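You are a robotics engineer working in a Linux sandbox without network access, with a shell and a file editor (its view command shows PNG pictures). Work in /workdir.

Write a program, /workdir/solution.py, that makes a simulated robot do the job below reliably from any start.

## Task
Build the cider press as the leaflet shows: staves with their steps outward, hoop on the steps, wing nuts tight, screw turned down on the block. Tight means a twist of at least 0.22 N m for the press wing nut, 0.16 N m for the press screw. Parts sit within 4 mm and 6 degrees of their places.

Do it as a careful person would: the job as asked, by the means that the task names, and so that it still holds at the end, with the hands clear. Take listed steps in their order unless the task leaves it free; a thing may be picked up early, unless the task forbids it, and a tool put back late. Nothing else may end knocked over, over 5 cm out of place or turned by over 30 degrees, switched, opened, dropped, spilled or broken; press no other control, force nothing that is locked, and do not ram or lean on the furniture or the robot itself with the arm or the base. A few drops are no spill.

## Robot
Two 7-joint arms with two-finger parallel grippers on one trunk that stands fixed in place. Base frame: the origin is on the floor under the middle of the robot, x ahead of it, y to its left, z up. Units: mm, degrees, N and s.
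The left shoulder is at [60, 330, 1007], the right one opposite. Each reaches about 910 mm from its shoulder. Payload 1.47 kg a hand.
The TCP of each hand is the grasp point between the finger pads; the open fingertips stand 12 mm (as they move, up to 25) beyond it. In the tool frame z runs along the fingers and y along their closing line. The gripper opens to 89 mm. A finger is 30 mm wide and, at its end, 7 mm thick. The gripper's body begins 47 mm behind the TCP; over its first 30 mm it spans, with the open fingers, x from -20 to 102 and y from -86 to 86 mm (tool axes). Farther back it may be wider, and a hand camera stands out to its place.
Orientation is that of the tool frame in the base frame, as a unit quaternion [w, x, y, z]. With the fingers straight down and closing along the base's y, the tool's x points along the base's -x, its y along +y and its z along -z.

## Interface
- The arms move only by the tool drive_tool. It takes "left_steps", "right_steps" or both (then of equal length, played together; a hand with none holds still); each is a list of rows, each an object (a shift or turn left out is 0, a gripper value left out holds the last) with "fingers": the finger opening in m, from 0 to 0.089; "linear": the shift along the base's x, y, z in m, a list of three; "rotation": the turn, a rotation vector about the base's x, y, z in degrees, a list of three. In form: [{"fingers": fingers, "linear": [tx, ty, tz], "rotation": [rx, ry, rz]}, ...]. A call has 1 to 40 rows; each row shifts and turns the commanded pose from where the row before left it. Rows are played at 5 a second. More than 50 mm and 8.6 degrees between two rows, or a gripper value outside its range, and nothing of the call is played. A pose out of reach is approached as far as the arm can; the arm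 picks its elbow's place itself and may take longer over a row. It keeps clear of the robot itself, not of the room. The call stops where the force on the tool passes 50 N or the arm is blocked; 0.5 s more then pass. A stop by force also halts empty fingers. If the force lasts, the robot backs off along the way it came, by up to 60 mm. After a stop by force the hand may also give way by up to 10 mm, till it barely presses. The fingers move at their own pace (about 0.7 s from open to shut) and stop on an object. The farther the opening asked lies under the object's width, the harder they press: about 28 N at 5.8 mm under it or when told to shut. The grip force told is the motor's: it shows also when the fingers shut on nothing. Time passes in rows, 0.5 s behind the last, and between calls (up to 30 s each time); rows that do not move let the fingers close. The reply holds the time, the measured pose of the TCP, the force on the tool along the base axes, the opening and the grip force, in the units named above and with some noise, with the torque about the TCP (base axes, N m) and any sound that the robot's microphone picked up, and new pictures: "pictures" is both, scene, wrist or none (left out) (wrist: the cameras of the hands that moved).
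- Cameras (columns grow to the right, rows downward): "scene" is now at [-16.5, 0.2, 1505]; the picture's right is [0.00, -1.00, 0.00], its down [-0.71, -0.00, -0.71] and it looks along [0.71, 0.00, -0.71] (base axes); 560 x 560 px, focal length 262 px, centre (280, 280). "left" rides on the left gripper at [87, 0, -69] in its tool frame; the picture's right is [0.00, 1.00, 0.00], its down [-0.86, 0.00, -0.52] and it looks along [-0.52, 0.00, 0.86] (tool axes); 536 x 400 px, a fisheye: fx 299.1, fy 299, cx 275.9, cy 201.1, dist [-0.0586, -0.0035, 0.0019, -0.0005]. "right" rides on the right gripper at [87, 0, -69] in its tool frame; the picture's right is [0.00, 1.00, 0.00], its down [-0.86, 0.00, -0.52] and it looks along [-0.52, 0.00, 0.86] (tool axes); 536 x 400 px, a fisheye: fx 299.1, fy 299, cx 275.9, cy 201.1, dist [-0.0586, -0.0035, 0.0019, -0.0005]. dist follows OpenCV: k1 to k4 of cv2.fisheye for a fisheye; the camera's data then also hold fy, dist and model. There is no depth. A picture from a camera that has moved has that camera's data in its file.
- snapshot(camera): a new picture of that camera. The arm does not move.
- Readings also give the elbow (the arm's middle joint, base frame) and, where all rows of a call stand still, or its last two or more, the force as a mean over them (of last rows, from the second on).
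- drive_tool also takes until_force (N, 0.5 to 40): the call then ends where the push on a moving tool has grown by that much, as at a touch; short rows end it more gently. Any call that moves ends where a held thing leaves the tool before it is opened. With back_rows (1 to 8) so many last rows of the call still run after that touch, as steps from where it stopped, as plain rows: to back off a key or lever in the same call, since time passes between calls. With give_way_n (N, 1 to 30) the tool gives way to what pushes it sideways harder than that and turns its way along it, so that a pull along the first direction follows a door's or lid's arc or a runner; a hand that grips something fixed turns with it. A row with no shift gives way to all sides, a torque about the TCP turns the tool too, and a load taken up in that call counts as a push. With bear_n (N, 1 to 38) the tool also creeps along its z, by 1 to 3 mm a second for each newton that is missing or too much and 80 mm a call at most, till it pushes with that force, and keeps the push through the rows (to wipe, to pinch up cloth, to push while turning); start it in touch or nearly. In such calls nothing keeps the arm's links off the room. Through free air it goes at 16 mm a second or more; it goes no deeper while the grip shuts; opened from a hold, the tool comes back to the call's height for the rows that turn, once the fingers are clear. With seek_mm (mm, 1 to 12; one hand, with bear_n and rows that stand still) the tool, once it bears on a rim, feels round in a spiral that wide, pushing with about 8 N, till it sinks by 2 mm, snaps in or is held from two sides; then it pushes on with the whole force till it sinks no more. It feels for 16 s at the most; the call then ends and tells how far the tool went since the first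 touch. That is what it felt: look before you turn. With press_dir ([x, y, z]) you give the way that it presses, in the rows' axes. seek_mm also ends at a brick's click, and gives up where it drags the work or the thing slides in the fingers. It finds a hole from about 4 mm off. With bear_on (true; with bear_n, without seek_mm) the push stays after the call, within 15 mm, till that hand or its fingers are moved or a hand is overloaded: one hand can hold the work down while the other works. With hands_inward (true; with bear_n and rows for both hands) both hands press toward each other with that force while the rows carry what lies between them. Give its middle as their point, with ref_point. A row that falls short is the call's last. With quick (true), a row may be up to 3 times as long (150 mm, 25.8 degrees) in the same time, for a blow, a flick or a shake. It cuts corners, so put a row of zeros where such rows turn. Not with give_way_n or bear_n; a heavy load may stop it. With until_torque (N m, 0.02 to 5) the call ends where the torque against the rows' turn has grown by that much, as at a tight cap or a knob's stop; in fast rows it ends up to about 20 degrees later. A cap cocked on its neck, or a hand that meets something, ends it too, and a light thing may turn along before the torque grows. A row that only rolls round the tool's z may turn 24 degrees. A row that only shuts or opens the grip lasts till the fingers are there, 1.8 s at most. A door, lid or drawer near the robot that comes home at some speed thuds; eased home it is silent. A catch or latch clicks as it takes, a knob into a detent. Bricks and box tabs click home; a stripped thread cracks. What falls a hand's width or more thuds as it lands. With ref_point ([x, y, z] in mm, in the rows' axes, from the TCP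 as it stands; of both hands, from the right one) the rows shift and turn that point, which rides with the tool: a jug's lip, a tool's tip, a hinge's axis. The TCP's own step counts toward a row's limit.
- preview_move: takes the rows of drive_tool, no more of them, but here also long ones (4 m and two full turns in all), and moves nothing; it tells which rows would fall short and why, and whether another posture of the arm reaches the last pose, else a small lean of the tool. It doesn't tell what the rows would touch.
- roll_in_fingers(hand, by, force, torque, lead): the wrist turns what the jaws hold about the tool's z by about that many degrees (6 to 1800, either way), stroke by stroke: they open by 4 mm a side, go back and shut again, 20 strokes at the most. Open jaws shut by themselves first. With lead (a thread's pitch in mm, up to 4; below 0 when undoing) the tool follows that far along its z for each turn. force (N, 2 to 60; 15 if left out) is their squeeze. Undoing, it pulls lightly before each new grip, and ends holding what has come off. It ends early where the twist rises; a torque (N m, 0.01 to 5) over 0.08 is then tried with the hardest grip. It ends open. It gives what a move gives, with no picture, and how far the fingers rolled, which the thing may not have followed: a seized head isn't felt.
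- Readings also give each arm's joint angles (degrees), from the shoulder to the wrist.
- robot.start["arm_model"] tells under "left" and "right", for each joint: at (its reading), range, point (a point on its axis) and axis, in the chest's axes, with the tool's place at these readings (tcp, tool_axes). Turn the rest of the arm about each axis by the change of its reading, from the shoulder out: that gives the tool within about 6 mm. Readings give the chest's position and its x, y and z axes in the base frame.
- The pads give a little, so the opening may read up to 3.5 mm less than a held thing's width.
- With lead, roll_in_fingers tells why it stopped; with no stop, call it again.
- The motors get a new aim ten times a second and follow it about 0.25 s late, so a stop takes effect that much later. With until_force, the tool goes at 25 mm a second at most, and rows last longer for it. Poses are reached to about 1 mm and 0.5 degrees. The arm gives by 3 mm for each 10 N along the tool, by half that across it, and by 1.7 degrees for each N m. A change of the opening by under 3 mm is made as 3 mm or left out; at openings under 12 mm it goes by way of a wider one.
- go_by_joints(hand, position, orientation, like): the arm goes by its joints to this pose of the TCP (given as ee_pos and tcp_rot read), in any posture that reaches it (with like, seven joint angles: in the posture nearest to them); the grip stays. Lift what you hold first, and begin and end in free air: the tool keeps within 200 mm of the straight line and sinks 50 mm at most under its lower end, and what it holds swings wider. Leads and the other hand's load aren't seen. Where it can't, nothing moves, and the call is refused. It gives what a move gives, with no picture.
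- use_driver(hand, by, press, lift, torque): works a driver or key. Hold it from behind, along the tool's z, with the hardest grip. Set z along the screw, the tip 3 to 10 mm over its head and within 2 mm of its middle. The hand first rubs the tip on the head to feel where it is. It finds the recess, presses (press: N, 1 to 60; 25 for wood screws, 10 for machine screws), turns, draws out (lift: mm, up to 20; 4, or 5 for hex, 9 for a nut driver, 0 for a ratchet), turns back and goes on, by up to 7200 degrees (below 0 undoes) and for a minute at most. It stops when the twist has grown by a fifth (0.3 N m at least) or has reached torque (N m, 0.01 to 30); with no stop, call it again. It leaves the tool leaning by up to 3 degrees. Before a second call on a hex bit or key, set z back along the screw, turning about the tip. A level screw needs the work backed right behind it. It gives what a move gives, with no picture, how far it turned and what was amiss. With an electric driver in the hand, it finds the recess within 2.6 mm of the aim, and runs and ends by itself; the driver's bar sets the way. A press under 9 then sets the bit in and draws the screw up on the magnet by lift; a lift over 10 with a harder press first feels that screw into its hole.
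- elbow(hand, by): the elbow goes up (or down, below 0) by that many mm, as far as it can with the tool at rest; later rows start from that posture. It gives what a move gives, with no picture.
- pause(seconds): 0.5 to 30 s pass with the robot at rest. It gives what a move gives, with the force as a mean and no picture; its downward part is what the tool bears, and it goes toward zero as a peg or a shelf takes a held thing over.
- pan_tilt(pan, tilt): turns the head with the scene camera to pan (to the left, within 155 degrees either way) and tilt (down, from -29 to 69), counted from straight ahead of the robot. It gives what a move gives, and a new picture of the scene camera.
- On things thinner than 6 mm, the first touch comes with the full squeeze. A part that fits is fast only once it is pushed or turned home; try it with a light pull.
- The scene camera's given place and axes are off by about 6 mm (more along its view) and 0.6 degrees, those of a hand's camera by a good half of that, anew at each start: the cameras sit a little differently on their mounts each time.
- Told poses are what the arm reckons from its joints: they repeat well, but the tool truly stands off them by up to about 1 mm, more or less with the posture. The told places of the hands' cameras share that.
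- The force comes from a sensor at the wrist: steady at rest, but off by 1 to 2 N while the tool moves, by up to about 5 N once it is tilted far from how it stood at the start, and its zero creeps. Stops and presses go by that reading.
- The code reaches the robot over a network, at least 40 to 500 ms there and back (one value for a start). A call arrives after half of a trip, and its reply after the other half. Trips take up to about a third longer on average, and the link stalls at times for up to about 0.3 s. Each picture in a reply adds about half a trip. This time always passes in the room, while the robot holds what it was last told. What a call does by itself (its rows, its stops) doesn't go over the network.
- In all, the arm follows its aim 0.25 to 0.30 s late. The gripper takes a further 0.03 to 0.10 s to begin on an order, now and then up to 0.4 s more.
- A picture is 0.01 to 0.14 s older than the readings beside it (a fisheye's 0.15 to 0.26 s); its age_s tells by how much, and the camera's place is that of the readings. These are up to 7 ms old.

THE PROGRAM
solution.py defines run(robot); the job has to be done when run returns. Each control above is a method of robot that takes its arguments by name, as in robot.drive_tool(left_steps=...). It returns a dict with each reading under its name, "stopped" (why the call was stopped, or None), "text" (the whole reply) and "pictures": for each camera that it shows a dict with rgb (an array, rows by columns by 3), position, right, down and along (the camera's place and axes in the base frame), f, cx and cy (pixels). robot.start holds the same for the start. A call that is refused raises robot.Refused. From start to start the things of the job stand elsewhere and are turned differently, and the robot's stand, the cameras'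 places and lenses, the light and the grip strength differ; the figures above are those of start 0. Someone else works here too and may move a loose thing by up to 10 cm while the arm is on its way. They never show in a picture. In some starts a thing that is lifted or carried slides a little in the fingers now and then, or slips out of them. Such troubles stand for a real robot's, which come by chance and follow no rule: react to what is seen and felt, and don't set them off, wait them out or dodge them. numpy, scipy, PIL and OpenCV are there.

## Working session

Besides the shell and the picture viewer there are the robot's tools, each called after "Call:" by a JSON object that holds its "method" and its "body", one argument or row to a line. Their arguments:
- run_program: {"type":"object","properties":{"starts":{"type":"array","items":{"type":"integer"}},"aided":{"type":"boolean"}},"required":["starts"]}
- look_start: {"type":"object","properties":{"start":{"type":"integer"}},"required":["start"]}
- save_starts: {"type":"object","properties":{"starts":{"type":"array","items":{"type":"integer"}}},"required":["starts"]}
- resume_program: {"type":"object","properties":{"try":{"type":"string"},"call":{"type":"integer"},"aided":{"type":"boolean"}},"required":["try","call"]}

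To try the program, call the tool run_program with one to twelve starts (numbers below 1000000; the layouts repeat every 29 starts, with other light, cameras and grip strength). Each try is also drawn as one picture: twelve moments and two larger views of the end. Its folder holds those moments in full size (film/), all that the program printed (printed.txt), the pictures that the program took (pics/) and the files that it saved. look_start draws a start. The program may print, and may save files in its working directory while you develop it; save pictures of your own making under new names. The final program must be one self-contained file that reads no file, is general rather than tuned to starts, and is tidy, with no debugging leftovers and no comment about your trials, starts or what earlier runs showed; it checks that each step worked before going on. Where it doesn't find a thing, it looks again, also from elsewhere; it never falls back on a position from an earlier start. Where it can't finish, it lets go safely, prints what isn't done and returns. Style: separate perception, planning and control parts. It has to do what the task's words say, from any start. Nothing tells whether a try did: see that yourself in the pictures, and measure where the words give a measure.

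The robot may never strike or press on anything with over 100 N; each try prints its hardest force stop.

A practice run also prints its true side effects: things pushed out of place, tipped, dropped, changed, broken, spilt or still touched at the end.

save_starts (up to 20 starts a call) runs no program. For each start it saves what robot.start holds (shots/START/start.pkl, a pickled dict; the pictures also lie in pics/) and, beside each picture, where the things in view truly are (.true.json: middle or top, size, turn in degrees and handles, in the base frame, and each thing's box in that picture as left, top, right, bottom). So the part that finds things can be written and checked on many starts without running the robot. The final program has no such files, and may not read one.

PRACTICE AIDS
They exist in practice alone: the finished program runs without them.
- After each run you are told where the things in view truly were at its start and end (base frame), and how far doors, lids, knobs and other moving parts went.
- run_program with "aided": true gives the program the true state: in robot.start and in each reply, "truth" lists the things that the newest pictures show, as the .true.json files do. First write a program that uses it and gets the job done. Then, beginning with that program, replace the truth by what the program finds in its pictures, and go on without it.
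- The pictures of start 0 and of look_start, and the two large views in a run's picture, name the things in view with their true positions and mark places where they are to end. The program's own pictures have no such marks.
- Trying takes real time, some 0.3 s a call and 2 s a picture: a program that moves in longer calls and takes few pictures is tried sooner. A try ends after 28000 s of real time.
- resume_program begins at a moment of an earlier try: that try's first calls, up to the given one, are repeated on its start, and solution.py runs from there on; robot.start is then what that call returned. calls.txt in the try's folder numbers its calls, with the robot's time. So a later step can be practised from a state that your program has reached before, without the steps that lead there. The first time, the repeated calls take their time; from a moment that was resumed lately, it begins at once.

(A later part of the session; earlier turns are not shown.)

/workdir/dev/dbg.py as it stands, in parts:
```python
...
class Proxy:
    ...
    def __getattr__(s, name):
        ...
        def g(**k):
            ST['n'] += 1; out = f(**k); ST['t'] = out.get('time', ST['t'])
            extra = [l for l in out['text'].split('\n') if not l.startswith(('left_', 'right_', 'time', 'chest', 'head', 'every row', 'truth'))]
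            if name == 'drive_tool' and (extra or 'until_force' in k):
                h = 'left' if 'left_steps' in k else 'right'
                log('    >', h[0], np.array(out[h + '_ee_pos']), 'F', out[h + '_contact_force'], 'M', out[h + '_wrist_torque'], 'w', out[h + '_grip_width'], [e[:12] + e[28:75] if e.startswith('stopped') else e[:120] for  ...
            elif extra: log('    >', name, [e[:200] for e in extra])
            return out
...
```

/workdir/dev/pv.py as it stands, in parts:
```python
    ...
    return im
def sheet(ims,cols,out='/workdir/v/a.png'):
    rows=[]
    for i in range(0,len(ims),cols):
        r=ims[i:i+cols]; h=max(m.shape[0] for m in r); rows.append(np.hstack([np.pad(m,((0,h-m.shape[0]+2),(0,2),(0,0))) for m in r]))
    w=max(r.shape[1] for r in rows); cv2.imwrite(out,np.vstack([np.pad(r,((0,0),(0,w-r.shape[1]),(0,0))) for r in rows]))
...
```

Call:
{"method": "run_program", "body": {
  "starts": [0,1,3,5]
}}

```text
start 0: the program ran to its end; ended at 338 s after 169 calls; force stops 0; side effects: cider stave is still touched; picture: runs/017_start0/film.png
truly, at the start (base frame, mm): oak stave middle [565.0, 287.0, 806.0], turned -88.0 degrees; oak stave middle [611.0, 289.0, 806.0], turned -88.0 degrees; oak stave middle [657.0, 291.0, 806.0], turned -88.0 degrees; oak stave middle [567.0, 235.0, 806.0], turned -88.0 degrees; oak stave middle [613.0, 237.0, 806.0], turned -88.0 degrees; oak stave middle [659.0, 239.0, 806.0], turned -88.0 degrees; oak stave middle [574.0, -208.0, 806.0], turned -89.0 degrees; oak stave middle [620.0, -208.0, 806.0], turned -89.0 degrees; oak stave middle [666.0, -207.0, 806.0], turned -89.0 degrees; oak stave middle [575.0, -260.0, 806.0], turned -89.0 degrees; oak stave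 middle [621.0, -260.0, 806.0], turned -89.0 degrees; oak stave middle [667.0, -259.0, 806.0], turned -89.0 degrees; basket hoop middle [781.0, 311.0, 751.0], turned -91.0 degrees; pressing block middle [862.0, -224.0, 805.0], turned -91.0 degrees; crossbeam middle [570.0, 22.0, 753.0], turned -96.0 degrees; brass collar middle [678.0, 446.0, 744.0], turned -93.0 degrees
truly, at the end (base frame, mm): oak stave middle [815.0, 10.0, 820.0], turned 90.0 degrees; oak stave middle [609.0, 289.0, 806.0], turned -89.0 degrees; oak stave middle [655.0, 290.0, 806.0], turned -89.0 degrees; oak stave middle [780.0, 71.0, 820.0], turned 150.0 degrees; oak stave middle [740.0, 81.0, 851.0], turned 180.0 degrees; oak stave middle [657.0, 238.0, 806.0], turned -89.0 degrees; oak stave middle [805.0, 45.0, 820.0], turned 120.0 degrees; oak stave middle [620.0, -208.0, 806.0], turned -89.0 degrees; oak stave middle [666.0, -207.0, 806.0], turned -89.0 degrees; oak stave middle [575.0, -260.0, 806.0], turned -89.0 degrees; oak stave middle [621.0, -260.0, 806.0], turned -89.0 degrees; oak stave middle [667.0, -259.0, 806.0], turned -89.0 degrees; basket hoop middle [781.0, 311.0, 751.0], turned -91.0 degrees; pressing block middle [862.0, -224.0, 805.0], turned -91.0 degrees; crossbeam middle [570.0, 22.0, 753.0], turned -96.0 degrees; brass collar middle [678.0, 446.0, 744.0], turned -93.0 degrees
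step 3 Trouble('the stave is not seen in the fingers')

start 1: the program ran to its end; ended at 250 s after 135 calls; force stops 0; side effects: none; picture: runs/017_start1/film.png
truly, at the start (base frame, mm): oak stave middle [551.0, 302.0, 806.0], turned -92.0 degrees; oak stave middle [597.0, 301.0, 806.0], turned -92.0 degrees; oak stave middle [643.0, 299.0, 806.0], turned -92.0 degrees; oak stave middle [549.0, 250.0, 806.0], turned -92.0 degrees; oak stave middle [595.0, 249.0, 806.0], turned -92.0 degrees; oak stave middle [641.0, 247.0, 806.0], turned -92.0 degrees; oak stave middle [599.0, -189.0, 806.0], turned -113.0 degrees; oak stave middle [642.0, -208.0, 806.0], turned -113.0 degrees; oak stave middle [684.0, -226.0, 806.0], turned -113.0 degrees; oak stave middle [579.0, -237.0, 806.0], turned -113.0 degrees; oak stave middle [621.0, -255.0, 806.0], turned -113.0 degrees; oak stave middle [663.0, -274.0, 806.0], turned -113.0 degrees; basket hoop middle [793.0, 288.0, 751.0], turned -92.0 degrees; pressing block middle [803.0, -237.0, 805.0], turned -86.0 degrees; crossbeam middle [558.0, 33.0, 753.0], turned -101.0 degrees; brass collar middle [582.0, 400.0, 744.0], turned -59.0 degrees
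truly, at the end (base frame, mm): oak stave middle [815.0, 10.0, 820.0], turned 90.0 degrees; oak stave middle [597.0, 301.0, 806.0], turned -92.0 degrees; oak stave middle [643.0, 299.0, 806.0], turned -92.0 degrees; oak stave middle [591.0, -121.0, 800.0], turned -180.0 degrees; oak stave middle [595.0, 249.0, 806.0], turned -92.0 degrees; oak stave middle [641.0, 247.0, 806.0], turned -92.0 degrees; oak stave middle [599.0, -189.0, 806.0], turned -113.0 degrees; oak stave middle [642.0, -208.0, 806.0], turned -113.0 degrees; oak stave middle [684.0, -226.0, 806.0], turned -113.0 degrees; oak stave middle [579.0, -237.0, 806.0], turned -113.0 degrees; oak stave middle [621.0, -255.0, 806.0], turned -113.0 degrees; oak stave middle [663.0, -274.0, 806.0], turned -113.0 degrees; basket hoop middle [793.0, 288.0, 751.0], turned -92.0 degrees; pressing block middle [803.0, -237.0, 805.0], turned -86.0 degrees; crossbeam middle [558.0, 33.0, 753.0], turned -101.0 degrees; brass collar middle [556.0, -347.0, 744.0], turned -122.0 degrees
step 1 Trouble('the stave could not be brought within reach')

start 3: the program ran to its end; ended at 251 s after 150 calls; force stops 0; side effects: cider stave is still touched; picture: runs/017_start3/film.png
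truly, at the start (base frame, mm): oak stave middle [578.0, 295.0, 806.0], turned -91.0 degrees; oak stave middle [624.0, 294.0, 806.0], turned -91.0 degrees; oak stave middle [670.0, 294.0, 806.0], turned -91.0 degrees; oak stave middle [577.0, 243.0, 806.0], turned -91.0 degrees; oak stave middle [623.0, 242.0, 806.0], turned -91.0 degrees; oak stave middle [669.0, 242.0, 806.0], turned -91.0 degrees; oak stave middle [599.0, -211.0, 806.0], turned -95.0 degrees; oak stave middle [645.0, -215.0, 806.0], turned -95.0 degrees; oak stave middle [691.0, -219.0, 806.0], turned -95.0 degrees; oak stave middle [595.0, -263.0, 806.0], turned -95.0 degrees; oak stave middle [641.0, -267.0, 806.0], turned -95.0 degrees; oak stave middle [686.0, -271.0, 806.0], turned -95.0 degrees; basket hoop middle [846.0, 342.0, 751.0], turned -91.0 degrees; pressing block middle [805.0, -254.0, 805.0], turned -79.0 degrees; crossbeam middle [592.0, 39.0, 753.0], turned -93.0 degrees; brass collar middle [576.0, 379.0, 744.0], turned -87.0 degrees
truly, at the end (base frame, mm): oak stave middle [818.0, 8.0, 844.0], turned 90.0 degrees; oak stave middle [624.0, 294.0, 806.0], turned -91.0 degrees; oak stave middle [670.0, 294.0, 806.0], turned -91.0 degrees; oak stave middle [577.0, 243.0, 806.0], turned -91.0 degrees; oak stave middle [623.0, 242.0, 806.0], turned -91.0 degrees; oak stave middle [669.0, 242.0, 806.0], turned -91.0 degrees; oak stave middle [599.0, -211.0, 806.0], turned -95.0 degrees; oak stave middle [645.0, -215.0, 806.0], turned -95.0 degrees; oak stave middle [691.0, -219.0, 806.0], turned -95.0 degrees; oak stave middle [595.0, -263.0, 806.0], turned -95.0 degrees; oak stave middle [641.0, -267.0, 806.0], turned -95.0 degrees; oak stave middle [686.0, -271.0, 806.0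], turned -95.0 degrees; basket hoop middle [846.0, 342.0, 751.0], turned -91.0 degrees; pressing block middle [805.0, -254.0, 805.0], turned -79.0 degrees; crossbeam middle [592.0, 39.0, 753.0], turned -93.0 degrees; brass collar middle [576.0, 379.0, 744.0], turned -87.0 degrees
step 0 Trouble('the stave does not go in')

start 5: the program ran to its end; ended at 266 s after 102 calls; force stops 0; side effects: cider stave is still touched; picture: runs/017_start5/film.png
truly, at the start (base frame, mm): oak stave middle [546.0, 287.0, 806.0], turned -82.0 degrees; oak stave middle [592.0, 293.0, 806.0], turned -82.0 degrees; oak stave middle [637.0, 300.0, 806.0], turned -82.0 degrees; oak stave middle [554.0, 235.0, 806.0], turned -82.0 degrees; oak stave middle [599.0, 242.0, 806.0], turned -82.0 degrees; oak stave middle [645.0, 249.0, 806.0], turned -82.0 degrees; oak stave middle [572.0, -191.0, 806.0], turned -112.0 degrees; oak stave middle [615.0, -208.0, 806.0], turned -112.0 degrees; oak stave middle [658.0, -226.0, 806.0], turned -112.0 degrees; oak stave middle [553.0, -239.0, 806.0], turned -112.0 degrees; oak stave middle [595.0, -256.0, 806.0], turned -112.0 degrees; oak stave middle [638.0, -274.0, 806.0], turned -112.0 degrees; basket hoop middle [853.0, 333.0, 751.0], turned -70.0 degrees; pressing block middle [775.0, -220.0, 805.0], turned -86.0 degrees; crossbeam middle [562.0, 21.0, 753.0], turned -93.0 degrees; brass collar middle [681.0, 438.0, 744.0], turned -108.0 degrees
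truly, at the end (base frame, mm): oak stave middle [546.0, 287.0, 836.0], turned -82.0 degrees; oak stave middle [592.0, 293.0, 806.0], turned -82.0 degrees; oak stave middle [637.0, 300.0, 806.0], turned -82.0 degrees; oak stave middle [554.0, 235.0, 806.0], turned -82.0 degrees; oak stave middle [599.0, 242.0, 806.0], turned -82.0 degrees; oak stave middle [645.0, 249.0, 806.0], turned -82.0 degrees; oak stave middle [806.0, 45.0, 820.0], turned 120.0 degrees; oak stave middle [615.0, -208.0, 806.0], turned -112.0 degrees; oak stave middle [658.0, -226.0, 806.0], turned -112.0 degrees; oak stave middle [815.0, 10.0, 820.0], turned 90.0 degrees; oak stave middle [595.0, -257.0, 806.0], turned -112.0 degrees; oak stave middle [638.0, -274.0, 806.0], turned -112.0 degrees; basket hoop middle [853.0, 333.0, 751.0], turned -70.0 degrees; pressing block middle [775.0, -220.0, 805.0], turned -86.0 degrees; crossbeam middle [562.0, 21.0, 753.0], turned -93.0 degrees; brass collar middle [681.0, 438.0, 744.0], turned -108.0 degrees
step 2 Trouble('the left arm has no free way')
```

```bash
cd /workdir; cut -c1-190 runs/017_start0/log.txt | tail -n +30 | head -130; tail -3 runs/017_start0/calls.txt
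```

```text
  30    62     > r [673.4 -99.4 990.3] F [-0.5, -0.2, 0.1] M [-0.02, -0.04, -0.03] w 88.9 ["right joints allow a turn about the tool's z of: [270.0, -160.0]"]
  31    63     > r [673.2 -99.  990.3] F [-0.4, 0.0, 0.2] M [-0.02, -0.04, -0.03] w 88.9 ["right joints allow a turn about the tool's z of: [270.0, -160.0]"]
  32    65     > r [ 481.2 -400.9 1100.4] F [-0.6, 0.3, -0.3] M [-0.04, -0.1, 0.0] w 88.9 ["right joints allow a turn about the tool's z of: [180.0, -210.0]"]
  32    65    see LEAFLET 12 d [14.  -3.   0.  -0.   0.   4.3] s0.69 a0.96 n4289 err [0.1 0.1 0.  0.  0.  0. ] [934.   97.  740.2]
  32    65    see LEAFLET 12 d [ -0.2  19.1   0.    0.    0.  -12.5] s0.11 a0.73 n4517 err [0.1 0.2 0.  0.  0.  0.1] [894.8 134.1 740.2]
  32    65    see BEAM 12 d [-0.7 -3.  -0.   0.   0.   1.8] s0.91 a0.65 n3877 err [0. 0. 0. 0. 0. 0.] [569.3  22.  740.2]
  32    65    see BEAM 12 d [ 1.9 -2.4 -0.  -0.   0.   1.8] s0.46 a0.50 n3740 err [0.  0.2 0.  0.  0.  0. ] [566.9  -2.4 740.2]
  32    65    see HOOP 12 d [-1.   0.6 -0.   0.   0.  -0.8] s0.63 a0.82 n3185 err [0.1 0.1 0.  0.  0.  0.1] [779.9 311.2 740.2]
  32    65    see HOOP 12 d [-1.   0.6  0.   0.   0.   0.2] s0.53 a0.66 n3214 err [0.1 0.1 0.  0.  0.  0.2] [779.8 311.2 740.2]
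  32    65    see FULL_RACK 12 d [-0.1 -2.7 -0.   0.  -0.   0.7] s0.70 a0.88 n5557 err [0.  0.1 0.  0.  0.  0. ] [ 620.1 -233.7  740.2]
  32    65    see FULL_RACK 12 d [-0.7  0.3  0.   0.  -0.   2.2] s0.68 a0.85 n5053 err [0.  0.1 0.  0.  0.  0. ] [610.9 262.8 740.2]
  32    65    see FULL_RACK 12 d [ 0.  -2.7 -0.  -0.   0.   0.7] s0.59 a0.86 n5475 err [0.  0.1 0.  0.  0.  0. ] [ 620.2 -233.7  740.2]
  32    65    see FULL_RACK 12 d [-0.5  0.4  0.   0.   0.   2.2] s0.57 a0.84 n5037 err [0.  0.1 0.  0.  0.  0.1] [611.1 262.9 740.2]
  32    65    see FULL_RACK 12 d [-0.7  0.3  0.   0.  -0.   2.2] s0.68 a0.85 n5053 err [0.  0.1 0.  0.  0.  0. ] [610.9 262.8 740.2]
  32    65    see FULL_RACK 12 d [-0.5  0.4  0.   0.   0.   2.2] s0.57 a0.84 n5037 err [0.  0.1 0.  0.  0.  0.1] [611.1 262.9 740.2]
  32    65    see FULL_RACK 12 d [-3.3  1.9 -0.  -0.  -0.  -0.4] s0.13 a0.51 n6405 err [0.1 0.1 0.  0.  0.  0.1] [ 852.9 -216.2  740.2]
  32    65    see FULL_RACK 12 d [-2.3  3.4  0.  -0.  -0.  -6.4] s0.12 a0.51 n5817 err [0.1 0.1 0.  0.  0.  0.1] [ 853.9 -214.7  740.2]
  32    65    see BLOCK 12 d [ 2.6 -0.3 -0.   0.   0.  -0.1] s0.80 a0.92 n2180 err [0.1 0.2 0.  0.  0.  4. ] [ 861.9 -223.8  740.2]
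  32    65    see BLOCK 12 d [ -4.  -11.4   0.    0.   -0.    0.5] s0.25 a0.55 n546 err [0.8 0.4 0.  0.  0.  3.9] [ 990.6 -569.1  740.2]
  32    65    see FULL_STAND 12 d [ 1.1  1.4 -0.   0.  -0.   2.1] s0.81 a0.80 n1265 err [0.1 0.1 0.  0.  0.  0.4] [ 886.  -394.   740.2]
  32    65    see FULL_STAND 12 d [ 1.3  1.3 -0.   0.  -0.  -4.9] s0.72 a0.78 n1255 err [0.1 0.1 0.  0.  0.  0.5] [ 886.2 -394.   740.2]
  32    65    see NUT 12 d [ 0.3 -0.5  0.   0.   0.  -0.9] s0.73 a0.51 n391 err [0.1 0.2 0.  0.  0.  0.8] [599.3 392.5 740.2]
  32    65    see NUT 12 d [ 0.1 -0.1 -0.   0.  -0.   2.7] s0.69 a0.49 n826 err [0.1 0.1 0.  0.  0.  0.5] [ 723.6 -255.1  740.2]
  32    65    see NUT 12 d [ 0.1 -0.1 -0.   0.  -0.   2.7] s0.69 a0.49 n826 err [0.1 0.1 0.  0.  0.  0.5] [ 723.6 -255.1  740.2]
  32    65    see NUT 12 d [ 0.  -0.1 -0.   0.  -0.  -8.8] s0.49 a0.43 n862 err [0.1 0.1 0.  0.  0.  0.8] [ 723.5 -255.1  740.2]
  32    65    see COLLAR 12 d [-0.  -0.8 -0.   0.  -0.   0. ] s0.90 a0.90 n330 err [0.2 0.2 0.  0.  0.  4. ] [ 594.5 -392.3  740.2]
  32    65    see COLLAR 12 d [-0.7  0.5  0.  -0.  -0.  -0. ] s0.86 a0.90 n407 err [0.2 0.2 0.  0.  0.  4. ] [677.8 446.  740.2]
  32    65    see COLLAR 12 d [-0.7  0.5  0.  -0.  -0.  -0. ] s0.86 a0.90 n407 err [0.2 0.2 0.  0.  0.  4. ] [677.8 446.  740.2]
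  32    65    see COLLAR 12 d [-0.7  8.   0.  -0.  -0.  -0.1] s0.86 a0.90 n407 err [0.6 0.2 0.  0.  0.  4. ] [677.8 446.  740.2]
  32    65 == step 0 STAVE real 87
  33    65 take stave left [563.9 287.  746.2] to [814.3  10.4 760.2] h2>-180 tilt-35 w28 drop0 st600/623
  34    95     > l [ 479.1  398.8 1099.9] F [-0.4, 0.7, 0.1] M [-0.1, -0.06, -0.03] w 41.6 ["left joints allow a turn about the tool's z of: [210.0, -180.0]"]
  36    98     > l [571.1 287.1 910.4] F [-0.5, 0.5, 0.1] M [-0.08, -0.06, 0.04] w 41.6 ["left joints allow a turn about the tool's z of: [180.0, -200.0]"]
  37    99     > l [571.1 287.1 910.5] F [-0.5, 0.5, 0.2] M [-0.07, -0.07, 0.04] w 41.6 ["left joints allow a turn about the tool's z of: [180.0, -200.0]"]
  37    99    see STAVE 1 d [ 1.  -0.3 -0.1  0.  -0.1 -0.6] s0.96 a0.90 n90 err [0.5 0.2 0.2 0.2 0.2 1.1] 
  38   100     > l [570.5 287.1 894. ] F [0.0, 0.6, 0.4] M [-0.08, -0.02, 0.06] w 41.6 ["left joints allow a turn about the tool's z of: [170.0, -200.0]"]
  39   102     > l [571.8 287.3 865. ] F [-0.3, 0.5, 0.7] M [-0.06, -0.08, 0.04] w 41.6 ["left joints allow a turn about the tool's z of: [170.0, -200.0]"]
  40   103     > l [571.8 287.2 865.3] F [-0.4, 0.6, 0.6] M [-0.05, -0.1, 0.04] w 28.1 ["left joints allow a turn about the tool's z of: [170.0, -200.0]"]
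  41   105     > l [572.  287.7 895.3] F [-0.1, 0.0, 0.1] M [0.01, -0.04, -0.01] w 28.1 ["left joints allow a turn about the tool's z of: [170.0, -200.0]"]
  42   106     > l [572.  287.5 894.8] F [-0.1, 0.0, -0.1] M [0.01, -0.03, -0.01] w 28.1 ["left joints allow a turn about the tool's z of: [170.0, -200.0]"]
  42   106    see STAVE 1 d [ 2.8  0.7 -2.7 -0.3  3.3  0.4] s0.81 a0.63 n110 err [0.6 0.1 0.4 0.4 0.8 0.5] 
  42   106  take -> w 28.1 q [-154.  -51.  139.   63.   26.  110.  -10.] F [-0.1  0.  -0.1]
  44   120     > l [718.1  86.3 929.5] F [-0.1, 0.2, -0.2] M [-0.02, 0.0, -0.01] w 28.1 ["left joints allow a turn about the tool's z of: [50.0, -340.0]"]
  45   123     > l [803.2  10.2 909.7] F [-0.5, 0.0, 0.1] M [-0.01, -0.02, 0.0] w 28.1 ["left joints allow a turn about the tool's z of: [40.0, -350.0]"]
  46   124     > l [803.2  10.3 909.9] F [-0.3, 0.1, 0.0] M [-0.01, 0.01, -0.01] w 28.1 ["left joints allow a turn about the tool's z of: [40.0, -350.0]"]
  46   124    see STAVE 1 d [-3.5 -0.6  2.4  0.2 -3.1 -0.4] s0.84 a0.60 n258 err [0.3 0.1 0.2 0.3 0.4 0.4] 
  46   124    see PRESS 1 d [ 1.8  0.7  1.7  0.  -0.  -0. ] s1.00 a0.33 n2196 err [0.1 0.  0.1 0.  0.  0. ] 
  47   126     > l [807.    9.8 903.1] F [0.2, 0.7, 0.0] M [-0.08, 0.05, -0.05] w 28.1 ["left joints allow a turn about the tool's z of: [30.0, -350.0]"]
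  48   126     > l [807.   10.1 903.6] F [-0.4, 0.2, -0.2] M [-0.03, -0.04, -0.01] w 28.1 ["left joints allow a turn about the tool's z of: [30.0, -350.0]"]
  48   126    see STAVE 1 d [ 4.3  0.  -2.9  0.1  4.5  0. ] s0.83 a0.60 n218 err [0.3 0.1 0.3 0.3 0.5 0.4] 
  48   126    see PRESS 1 d [ 2.1  0.8  1.9  0.  -0.  -0. ] s1.00 a0.36 n2206 err [0. 0. 0. 0. 0. 0.] 
  49   128     > l [803.5  10.1 901.7] F [-0.8, 0.4, 0.0] M [-0.04, -0.05, -0.03] w 28.1 ["left joints allow a turn about the tool's z of: [40.0, -350.0]"]
  50   129     > l [803.4  10.1 903. ] F [-0.4, 0.1, -0.3] M [-0.01, -0.04, 0.0] w 28.1 ["left joints allow a turn about the tool's z of: [40.0, -350.0]"]
  50   129    see STAVE 1 d [ 4.5 -1.  -3.7  0.6  5.6 -0.7] s0.65 a0.51 n235 err [0.4 0.1 0.3 0.4 0.6 0.4] 
  50   129    see PRESS 1 d [ 2.   0.6  1.6  0.  -0.1  0. ] s1.00 a0.42 n2291 err [0. 0. 0. 0. 0. 0.] 
  51   131     > l [797.3   9.2 901.7] F [-0.8, 0.4, 0.0] M [-0.04, -0.05, -0.04] w 28.1 ["left joints allow a turn about the tool's z of: [50.0, -350.0]"]
  52   132     > l [797.3   8.6 901.6] F [-0.5, 0.2, -0.1] M [-0.02, -0.03, -0.03] w 28.1 ["left joints allow a turn about the tool's z of: [50.0, -350.0]"]
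  52   132    see STAVE 1 d [ 3.2 -0.5 -2.6 -0.1  0.  -0.1] s0.60 a0.27 n241 err [0.3 0.1 0.3 0.4 0.5 0.3] 
  52   132    see STAVE 1 d [  0.8   1.1  18.9  -1.4 -10.   -0.2] s0.68 a0.35 n226 err [4.7 0.2 6.7 1.1 0.7 1.6] 
  52   132    see PRESS 1 d [ 1.8  0.5  1.8 -0.  -0.1 -0. ] s0.99 a0.41 n2561 err [0.1 0.  0.  0.  0.  0. ] 
  53   134     > l [807.4   9.4 918.1] F [-0.3, -0.3, -0.2] M [0.04, -0.04, 0.03] w 28.1 ["left joints allow a turn about the tool's z of: [30.0, -350.0]"]
  54   135     > l [807.4   9.4 919.3] F [-0.5, 0.2, -0.1] M [-0.02, -0.05, -0.01] w 28.1 ["left joints allow a turn about the tool's z of: [30.0, -350.0]"]
  55   136     > l [807.7   9.5 910.3] F [-0.3, 0.2, 0.1] M [-0.02, 0.0, -0.01] w 28.1 ["left joints allow a turn about the tool's z of: [30.0, -350.0]"]
  55   136  enter -> True h14.3
  56   138     > l [807.7   9.5 894.4] F [-0.6, 0.3, -0.1] M [-0.02, -0.06, -0.03] w 28.1 ["left joints allow a turn about the tool's z of: [30.0, -350.0]"]
  56   138  lower -> h-1.6
  57   138     > l [807.7   9.5 894.6] F [-0.6, 0.4, 0.2] M [-0.03, -0.06, -0.03] w 42.4 ["left joints allow a turn about the tool's z of: [30.0, -350.0]"]
  58   141     > l [807.4   9.8 939. ] F [-0.2, 0.8, 0.1] M [-0.09, -0.01, -0.06] w 42.4 ["left joints allow a turn about the tool's z of: [30.0, -350.0]"]
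  59   142     > l [807.3   9.6 939.3] F [-0.3, 0.2, 0.4] M [-0.02, -0.01, -0.01] w 42.4 ["left joints allow a turn about the tool's z of: [30.0, -350.0]"]
  59   142    see STAVE 1 d [-1.6  0.  -1.7  0.1  1.2  0.1] s0.92 a0.77 n192 err [0.4 0.1 0.3 0.1 0.5 0.8] 
  59   142  set_down -> [1.8 1.2]
  59   142 == step 1 STAVE real 133
  60   142     > preview_move ['right hand would fall short: row 9, 10 (row 9: the arm would meet the other arm; short by 83.0 mm and 35.0 degrees; no clear posture reaches the last pose fro
  61   142     > preview_move ['right hand would fall short: row 8, 9, 10 (row 8: the arm would meet the other arm; short by 9.0 mm and 5.0 degrees; no clear posture reaches the last pose fr
  62   142     > preview_move ['right hand would fall short: row 7, 8 (row 7: the arm would meet the other arm; short by 82.0 mm and 35.0 degrees; no clear posture reaches the last pose from
  63   142 take stave left [566.  235.  746.2] to [ 520.  -160.   740.2] h92>-90 tilt17 w8 drop0 st478/550
  64   149     > l [807.3   9.6 939.4] F [-0.4, 0.1, 0.5] M [-0.01, 0.0, 0.0] w 20.3 ["left joints allow a turn about the tool's z of: [30.0, -350.0]"]
  66   159     > l [586.1 213.8 923.8] F [-0.1, 0.0, 0.7] M [-0.02, -0.01, 0.0] w 20.3 ["left joints allow a turn about the tool's z of: [270.0, -130.0]"]
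  67   160     > l [569.5 230.4 920.7] F [-0.4, 0.1, 0.7] M [-0.04, -0.07, -0.01] w 20.3 ["left joints allow a turn about the tool's z of: [280.0, -110.0]"]
  68   161     > l [569.6 230.3 920.7] F [-0.3, 0.1, 0.8] M [-0.06, -0.05, -0.01] w 20.3 ["left joints allow a turn about the tool's z of: [280.0, -110.0]"]
  68   161    see STAVE 1 d [ 3.  -0.1  0.2  0.2 -0.2 -0.4] s0.49 a0.99 n183 err [0.1 0.3 0.3 0.2 0.1 0.5] 
  68   161    see STAVE 1 d [ 3.1 -0.1  0.2  0.2 -0.2 -0.3] s0.50 a0.99 n183 err [0.1 0.3 0.3 0.2 0.1 0.5] 
  69   162     > l [570.  230.6 905.7] F [-0.2, -0.2, 0.7] M [-0.01, -0.04, -0.01] w 20.3 ["left joints allow a turn about the tool's z of: [290.0, -110.0]"]
  70   165     > l [571.7 230.  876.2] F [-0.3, -0.3, 0.7] M [0.0, -0.05, -0.01] w 20.3 ["left joints allow a turn about the tool's z of: [290.0, -110.0]"]
  71   166     > l [571.6 230.7 875.9] F [-0.6, 0.4, 0.5] M [-0.05, 0.03, 0.01] w 8.1 ["left joints allow a turn about the tool's z of: [290.0, -110.0]"]
  72   168     > l [572.1 230.  907. ] F [-0.5, 0.6, 0.2] M [-0.1, -0.07, -0.02] w 8.1 ["left joints allow a turn about the tool's z of: [290.0, -110.0]"]
  73   169     > l [572.  229.9 906.6] F [-0.7, 0.6, 0.0] M [-0.1, -0.09, -0.03] w 8.1 ["left joints allow a turn about the tool's z of: [290.0, -110.0]"]
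  73   169    see STAVE 1 d [-1.1 -1.2  0.4  0.6 -0.2 -0.1] s0.67 a0.77 n175 err [0.5 0.1 0.6 0.2 0.2 0.5] 
  73   169  take -> w 8.1 q [-99. -57.  94. 104.  42.  74.  77.] F [-0.7  0.6  0. ]
  75   178     > l [ 514.9 -155.7  881.7] F [-0.2, 0.3, 0.4] M [-0.01, -0.03, 0.01] w 8.1 ["left joints allow a turn about the tool's z of: [110.0, -250.0]"]
  76   179     > l [ 514.9 -155.6  881.6] F [-0.4, 0.4, 0.3] M [-0.02, -0.05, 0.02] w 8.1 ["left joints allow a turn about the tool's z of: [110.0, -250.0]"]
  76   179    see STAVE 1 d [ 0.5  0.1 -0.3  0.2  0.1  0.2] s0.70 a0.72 n184 err [0.5 0.1 0.7 0.2 0.2 0.5] 
  77   180     > l [ 518.1 -158.   874. ] F [-0.2, 0.2, 0.3] M [0.01, -0.04, 0.01] w 8.1 ["left joints allow a turn about the tool's z of: [110.0, -250.0]"]
  78   181     > l [ 518.  -157.6  873.6] F [-0.3, 0.3, 0.4] M [-0.01, -0.05, 0.02] w 8.1 ["left joints allow a turn about the tool's z of: [110.0, -250.0]"]
  79   182     > l [ 518.  -157.7  869.9] F [-0.3, 0.5, 2.3] M [-0.03, -0.02, 0.01] w 8.1 ["left joints allow a turn about the tool's z of: [110.0, -250.0]"]
  79   182  lower -> h-0.2
  80   183     > l [ 518.1 -157.7  868.7] F [-0.4, -0.1, 0.5] M [0.04, -0.06, 0.03] w 20.0 ["left joints allow a turn about the tool's z of: [110.0, -250.0]"]
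  81   186     > l [ 517.8 -158.   913.6] F [-0.6, 0.3, 1.4] M [0.03, -0.09, 0.03] w 20.0 ["left joints allow a turn about the tool's z of: [110.0, -250.0]"]
  82   187     > l [ 517.6 -157.9  913.6] F [-0.4, 0.1, 1.0] M [0.02, -0.06, 0.02] w 20.0 ["left joints allow a turn about the tool's z of: [110.0, -250.0]"]
  82   187    see STAVE 1 d [ 0.2  0.2 -0.6 -0.2 -0.1  0. ] s0.67 a0.92 n202 err [0.1 0.3 0.8 0.2 0.1 0.4] 
  82   187  set_down -> [0.7 0.2]
  83   187     > preview_move ['right hand would fall short: row 4, 5, 6 (row 4: the arm would meet the other arm; short by 120.0 mm and 11.0 degrees; no clear posture reaches the last pose 
  84   187     > preview_move ['right hand would fall short: row 4, 5, 6 (row 4: the arm would meet the other arm; short by 103.0 mm and 9.0 degrees; no clear posture reaches the last pose f
  85   187     > preview_move ['right hand would fall short: row 4, 5, 6 (row 4: the arm would meet the other arm; short by 137.0 mm and 11.0 degrees; no clear posture reaches the last pose 
  86   187 take stave right [ 573.8 -208.2  746.2] to [ 625.  -320.   740.2] h91>0 tilt17 w8 drop0 st455/425
  88   198     > l [ 480.5  399.6 1099.5] F [-0.7, 0.3, 0.8] M [-0.04, -0.05, -0.01] w 20.0 ["left joints allow a turn about the tool's z of: [220.0, -180.0]"]
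  90   203     > r [ 481.3 -400.5 1100.6] F [-0.6, -0.1, 0.2] M [-0.01, -0.09, 0.02] w 19.5 ["right joints allow a turn about the tool's z of: [180.0, -210.0]"]
  92   207     > r [ 576.2 -212.3  920.4] F [-0.7, -0.2, 0.1] M [0.01, -0.13, -0.03] w 19.5 ["right joints allow a turn about the tool's z of: [260.0, -130.0]"]
  93   208     > r [ 576.2 -212.3  920.3] F [-0.8, -0.1, 0.0] M [0.01, -0.14, -0.03] w 19.5 ["right joints allow a turn about the tool's z of: [260.0, -130.0]"]
  93   208    see STAVE 1 d [-2.1 -0.6 -0.2 -0.1  0.3  0.5] s0.84 a1.00 n190 err [0.1 0.3 0.3 0.2 0.1 0.4] 
  94   209     > r [ 577.1 -213.5  905.7] F [-0.5, -0.2, 0.3] M [0.01, -0.1, -0.02] w 19.5 ["right joints allow a turn about the tool's z of: [260.0, -130.0]"]
  95   212     > r [ 576.  -212.5  876.3] F [-0.5, 0.0, 0.0] M [0.0, -0.08, -0.02] w 19.5 ["right joints allow a turn about the tool's z of: [270.0, -130.0]"]
  96   213     > r [ 576.  -212.5  876.3] F [-0.4, 0.0, -0.1] M [0.0, -0.09, -0.02] w 8.1 ["right joints allow a turn about the tool's z of: [270.0, -130.0]"]
  97   215     > r [ 575.9 -211.8  906.7] F [-0.6, 0.1, -0.5] M [-0.01, -0.1, -0.01] w 8.1 ["right joints allow a turn about the tool's z of: [260.0, -130.0]"]
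  98   216     > r [ 575.9 -211.9  906.2] F [-0.6, 0.1, -0.4] M [-0.02, -0.1, -0.02] w 8.1 ["right joints allow a turn about the tool's z of: [260.0, -130.0]"]
  98   216    see STAVE 1 d [-2.   1.1  2.4 -0.9  1.6 -0.5] s0.82 a0.83 n168 err [0.6 0.1 0.8 0.2 0.3 0.5] 
  98   216  take -> w 8.1 q [-60.  46.  80. 110. -34.  60. -59.] F [-0.6  0.1 -0.4]
 100   223     > r [ 627.5 -324.6  885.6] F [-0.5, 0.1, -0.3] M [0.0, -0.1, 0.0] w 8.1 ["right joints allow a turn about the tool's z of: [170.0, -220.0]"]
 101   224     > r [ 627.6 -324.8  885.6] F [-0.5, 0.0, -0.2] M [0.01, -0.09, 0.01] w 8.1 ["right joints allow a turn about the tool's z of: [170.0, -220.0]"]
 101   224    see STAVE 1 d [ 0.7 -0.4 -1.4  1.2 -1.6 -0.7] s0.89 a0.72 n176 err [0.4 0.1 0.6 0.2 0.2 0.5] 
 102   225     > r [ 622.  -322.6  876.5] F [-0.8, -0.1, -0.3] M [0.01, -0.13, 0.01] w 8.1 ["right joints allow a turn about the tool's z of: [170.0, -220.0]"]
 103   226     > r [ 622.2 -322.7  876.5] F [-0.7, 0.1, -0.2] M [-0.03, -0.1, 0.0] w 8.1 ["right joints allow a turn about the tool's z of: [170.0, -220.0]"]
 104   227     > r [ 622.3 -323.   869.9] F [-0.9, -0.3, 1.4] M [0.03, -0.09, 0.02] w 8.1 ["right joints allow a turn about the tool's z of: [170.0, -220.0]"]
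 104   227  lower -> h-2.0
 105   228     > r [ 622.2 -323.   869.8] F [-0.8, -0.1, 0.2] M [0.01, -0.12, 0.01] w 20.0 ["right joints allow a turn about the tool's z of: [170.0, -220.0]"]
 106   230     > r [ 622.  -322.6  914.3] F [-0.7, -0.1, 0.1] M [0.01, -0.12, 0.02] w 20.0 ["right joints allow a turn about the tool's z of: [160.0, -220.0]"]
 107   232     > r [ 621.9 -322.5  914. ] F [-0.7, 0.0, 0.2] M [0.0, -0.11, 0.01] w 20.0 ["right joints allow a turn about the tool's z of: [160.0, -220.0]"]
 107   232    see STAVE 1 d [ 1.   0.3 -2.4  0.2  0.1 -1.5] s0.80 a0.92 n208 err [0.3 0.1 0.7 0.1 0.3 0.4] 
 107   232  set_down -> [2.6 1.5]
 108   232 take stave right [ 626.  -319.7  737.8] to [804.9  45.4 760.2] h88>30 tilt40 w28 drop14 st513/611
167 330.7 s preview_move
168 337.1 s drive_tool
169 338.1 s drive_tool
```

```bash
cd /workdir && sed -i "s/'every row', 'truth'))\]/'every row', 'truth', 'left joints', 'right joints'))]/" dev/dbg.py && ls runs/017_start0/*.jpg | xargs -n1 basename | tr '\n' ' '; cat > dev/m.py <<'E'
#!/usr/bin/env python3
"m.py run cols scale name... : montage of overlays (prefix match); optional crop=x0,y0,x1,y1 (in original px)"
import sys,glob,cv2,numpy as np
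run,cols,scale=sys.argv[1],int(sys.argv[2]),float(sys.argv[3]); crop=None; ims=[]
for n in sys.argv[4:]:
    if n.startswith('crop='): crop=[2*int(v) for v in n[5:].split(',')]; continue
    for f in sorted(glob.glob(f'/workdir/runs/{run}/{n}*.jpg')+glob.glob(f'/workdir/runs/{run}/{n}*.png')):
        im=cv2.imread(f)
        if f.endswith('png'): im=cv2.resize(im,None,fx=2,fy=2,interpolation=cv2.INTER_CUBIC)
        if crop: im=im[crop[1]:crop[3],crop[0]:crop[2]]
        im=cv2.resize(im,None,fx=scale/2,fy=scale/2,interpolation=cv2.INTER_AREA if scale<2 else cv2.INTER_CUBIC)
        cv2.putText(im,f.split('/')[-1][:-4],(3,12),0,.45,(0,255,0),1); ims.append(im)
rows=[]
for i in range(0,len(ims),cols):
    r=ims[i:i+cols]; h=max(m.shape[0] for m in r); rows.append(np.hstack([np.pad(m,((0,h-m.shape[0]+2),(0,2),(0,0))) for m in r]))
w=max(r.shape[1] for r in rows); cv2.imwrite('/workdir/v/a.png',np.vstack([np.pad(r,((0,0),(0,w-r.shape[1]),(0,0))) for r in rows]))
E
chmod +x dev/m.py; dev/m.py 017_start0 4 2 crop=190,110,370,400 o0037 o0042 o0046 o0048 o0050 o0059 o0068_STAVE o0073
```

```text
o0037_STAVE_1.jpg o0042_STAVE_2.jpg o0046_STAVE_3.jpg o0048_STAVE_5.jpg o0050_STAVE_7.jpg o0052_STAVE_10.jpg o0052_STAVE_9.jpg o0059_STAVE_12.jpg o0068_STAVE_13.jpg o0068_STAVE_14.jpg o0073_STAVE_15.jpg o0076_STAVE_16.jpg o0082_STAVE_17.jpg o0093_STAVE_18.jpg o0098_STAVE_19.jpg o0101_STAVE_20.jpg o0107_STAVE_21.jpg o0112_STAVE_22.jpg o0117_STAVE_23.jpg o0121_STAVE_24.jpg o0123_STAVE_26.jpg o0130_STAVE_28.jpg o0135_STAVE_29.jpg o0140_STAVE_30.jpg o0143_STAVE_31.jpg o0145_STAVE_33.jpg o0147_STAVE_35.jpg o0154_STAVE_37.jpg o0161_STAVE_38.jpg o0166_STAVE_39.jpg o0169_STAVE_40.jpg o0169_STAVE_41.jpg 
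```

View /workdir/v/a.png

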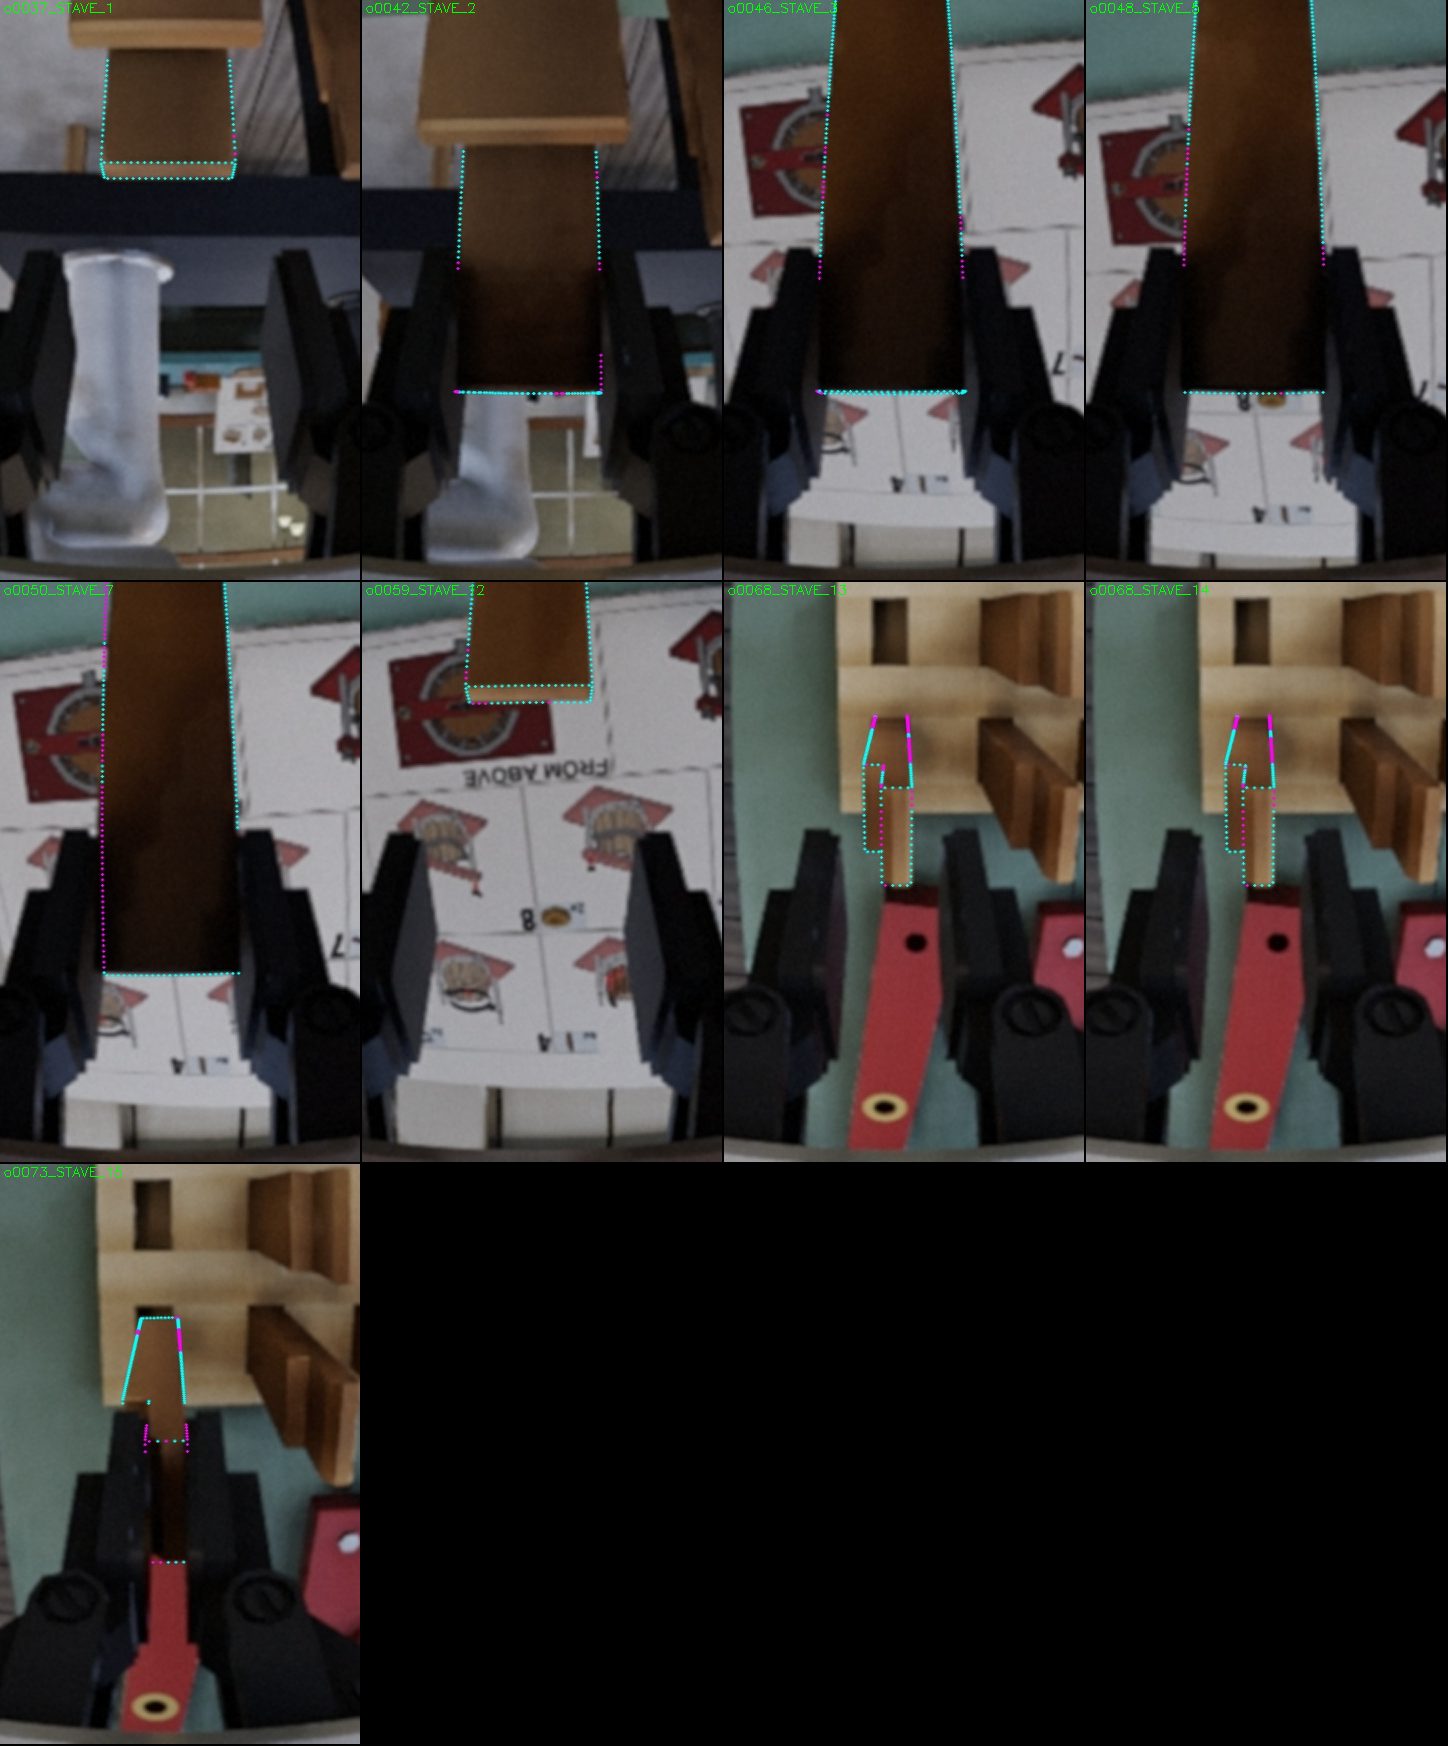

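```bash
cd /workdir && dev/m.py 017_start0 4 3 crop=220,30,340,130 o0042 o0046 o0048 o0050 o0052_STAVE_9 o0059 crop=220,150,340,250 o0117 o0121_S o0123_S o0140 o0143_S o0145_S o0147_S o0166 o0169_STAVE_40; grep -v '> [lr]' runs/017_start0/log.txt | tail -42 | cut -c1-150;  grep -v '> [lr]' runs/017_start5/log.txt | tail -42 | cut -c1-250 | grep -v '^ *3[0-2] '; head -c 600 shots/0/pics/000_scene.true.json
```

```text
 147   299    see PRESS 1 d [-0.8 -0.6  0.5  0.  -0.   0. ] s0.87 a0.63 n327 err [0.1 0.1 0.2 0.  0.  0. ] 
 150   302  enter -> True h15.0
 151   303  lower -> h14.9
 154   307    see STAVE 1 d [ 0.1  0.6 -0.1  0.3  0.   0.7] s1.00 a0.78 n77 err [0.4 0.4 0.9 0.4 0.5 0.5] 
 154   307  set_down -> [0.3 0.7]
 154   307 == step 3 STAVE real 251
 155   307 take stave left [611.9 236.8 746.2] to [744.3  80.4 760.2] h92>0 tilt35 w8 drop0 st545/529
 161   322    see STAVE 1 d [-4.5  0.9 -0.  -0.   1.1 -0.8] s0.73 a0.98 n153 err [0.1 0.2 0.3 0.2 0.1 0.5] 
 166   330    see STAVE 1 d [ 0.4  0.3 -0.6 -0.4 -1.3 -0.5] s0.65 a0.61 n46 err [1.4 0.3 1.9 0.4 0.2 0.5] 
 166   330  take -> w 8.1 q [ -9.  42.  47.  83. -56.  94. 136.] F [-0.1  0.5  0.1]
 169   338    see STAVE 1 d [ 0.2 -0.2  2.8  0.3  3.2  0.2] s0.52 a0.11 n47 err [0.7 0.3 0.8 0.4 0.2 0.5] 
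 169   338    see STAVE 1 d [ 3.4 -4.9  1.7  4.7  3.8  3.9] s0.18 a0.15 n173 err [1.2 0.9 1.4 0.9 0.6 0.8] 
 169   338 !! set_down Trouble('the stave is not seen in the fingers')
Traceback (most recent call last):
  File "solution.py", line 1699, in run
    try: _run(Proxy(robot)); print('end')
         ~~~~^^^^^^^^^^^^^^
  File "solution.py", line 1616, in run
    Job(robot).build()
    ~~~~~~~~~~~~~~~~^^
  File "solution.py", line 1610, in build
    self.step(shape, seat)
    ~~~~~~~~~^^^^^^^^^^^^^
  File "solution.py", line 1686, in step
    return _step(s, shape, seat, *a)
  File "solution.py", line 1603, in step
    thing = self.fit(shape, seat)
  File "solution.py", line 1539, in fit
    off, turned = self.set_down(move)
                  ~~~~~~~~~~~~~^^^^^^
  File "solution.py", line 1666, in g
    try: out = f(s, *a, **k)
               ~^^^^^^^^^^^^
  File "solution.py", line 1503, in set_down
    seat = self.line_up(arm, move)
  File "solution.py", line 1450, in line_up
    self.check_load(arm, picture)
    ~~~~~~~~~~~~~~~^^^^^^^^^^^^^^
  File "solution.py", line 1411, in check_load
    raise Trouble(f'the {KINDS[arm.load.shape].name} is not seen in the fingers')
<run_path>.Trouble: the stave is not seen in the fingers
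 169   338 real 270
  79   219    see STAVE 1 d [-2.4  0.7  5.9  0.2  1.3 -0.2] s0.87 a0.84 n178 err [0.5 0.2 0.6 0.3 0.1 0.3] 
  79   219    see PRESS 1 d [ 0.1 -0.3  0.6  0.  -0.   0. ] s0.94 a0.72 n377 err [0.1 0.1 0.2 0.  0.  0. ] 
  82   224  enter -> True h15.8
  83   226  lower -> h15.9
  86   231    see STAVE 1 d [-0.6  0.3 -1.2 -0.  -0.  -0.2] s0.79 a0.72 n94 err [0.4 0.4 0.9 0.5 0.4 0.5] 
  86   231  set_down -> [1.3 0.2]
  86   231 == step 2 STAVE real 171
  87   231 take stave left [545.6 286.  746.5] to [779.6  70.6 760.5] h98>-30 tilt15 w8 drop2 st450/639
  94   249    see STAVE 1 d [ 0.7  2.6  0.1  0.2 -0.  -0.3] s0.79 a1.00 n181 err [0.1 0.3 0.3 0.2 0.1 0.5] 
  99   259    see STAVE 1 d [-0.5 -0.3  4.7  0.2  2.2 -0.2] s0.88 a0.78 n154 err [0.7 0.1 1.  0.2 0.2 0.5] 
  99   259  take -> w 8.0 q [-130.  -14.  139.  114.   -6.   60.  110.] F [-0.2 -0.2 -0.4]
 100   259     > preview_move ['left hand would fall short: row 5 (row 5: the arm is stretched; short by 6.0 mm and 0.0 degrees; no clear posture reaches the last pose from here; it does with the tool turned by [-8.0, -13.0, 0.0] de']
 101   259     > preview_move ['left hand would fall short: row 6 (row 6: the arm is stretched; short by 9.0 mm and 1.0 degrees; no clear posture reaches the last pose from here; it does with the tool turned by [-8.0, -13.0, 0.0] de']
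 102   259     > preview_move ['left hand would fall short: row 5 (row 5: the arm is stretched; short by 9.0 mm and 0.0 degrees; no clear posture reaches the last pose from here; it does with the tool turned by [-8.0, -13.0, 0.0] de']
 102   259 !! set_down Trouble('the left arm has no free way')
Traceback (most recent call last):
  File "solution.py", line 1699, in run
    try: _run(Proxy(robot)); print('end')
         ~~~~^^^^^^^^^^^^^^
  File "solution.py", line 1616, in run
    Job(robot).build()
    ~~~~~~~~~~~~~~~~^^
  File "solution.py", line 1610, in build
    self.step(shape, seat)
    ~~~~~~~~~^^^^^^^^^^^^^
  File "solution.py", line 1686, in step
    return _step(s, shape, seat, *a)
  File "solution.py", line 1603, in step
    thing = self.fit(shape, seat)
  File "solution.py", line 1539, in fit
    off, turned = self.set_down(move)
                  ~~~~~~~~~~~~~^^^^^^
  File "solution.py", line 1666, in g
    try: out = f(s, *a, **k)
               ~^^^^^^^^^^^^
  File "solution.py", line 1501, in set_down
    self.go(arm, moved(move.seat, (move.entry + HOVER) * UP) @ inverse(arm.held))
    ~~~~~~~^^^^^^^^^^^^^^^^^^^^^^^^^^^^^^^^^^^^^^^^^^^^^^^^^^^^^^^^^^^^^^^^^^^^^^
  File "solution.py", line 1362, in go
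    raise Trouble(f'the {arm.side} arm has no free way')
<run_path>.Trouble: the left arm has no free way
 102   259 real 191
{"time_s": 0.0, "things": [{"name": "oak stave", "centre": [565.0, 287.0, 806.0], "size": [28.0, 14.0, 120.0], "yaw": -88.0, "tilt": 0, "foot_top_z": [746.0, 866.0], "box": [192, 292, 207, 315]}, {"name": "oak stave", "centre": [611.0, 289.0, 806.0], "size": [28.0, 14.0, 120.0], "yaw": -88.0, "tilt": 0, "foot_top_z": [746.0, 866.0], "box": [194, 282, 209, 305]}, {"name": "oak stave", "centre": [657.0, 291.0, 806.0], "size": [28.0, 14.0, 120.0], "yaw": -88.0, "tilt": 0, "foot_top_z": [746.0, 866.0], "box": [197, 272, 210, 295]}, {"name": "oak stave", "centre": [567.0, 235.0, 806.0], "size": [28
```

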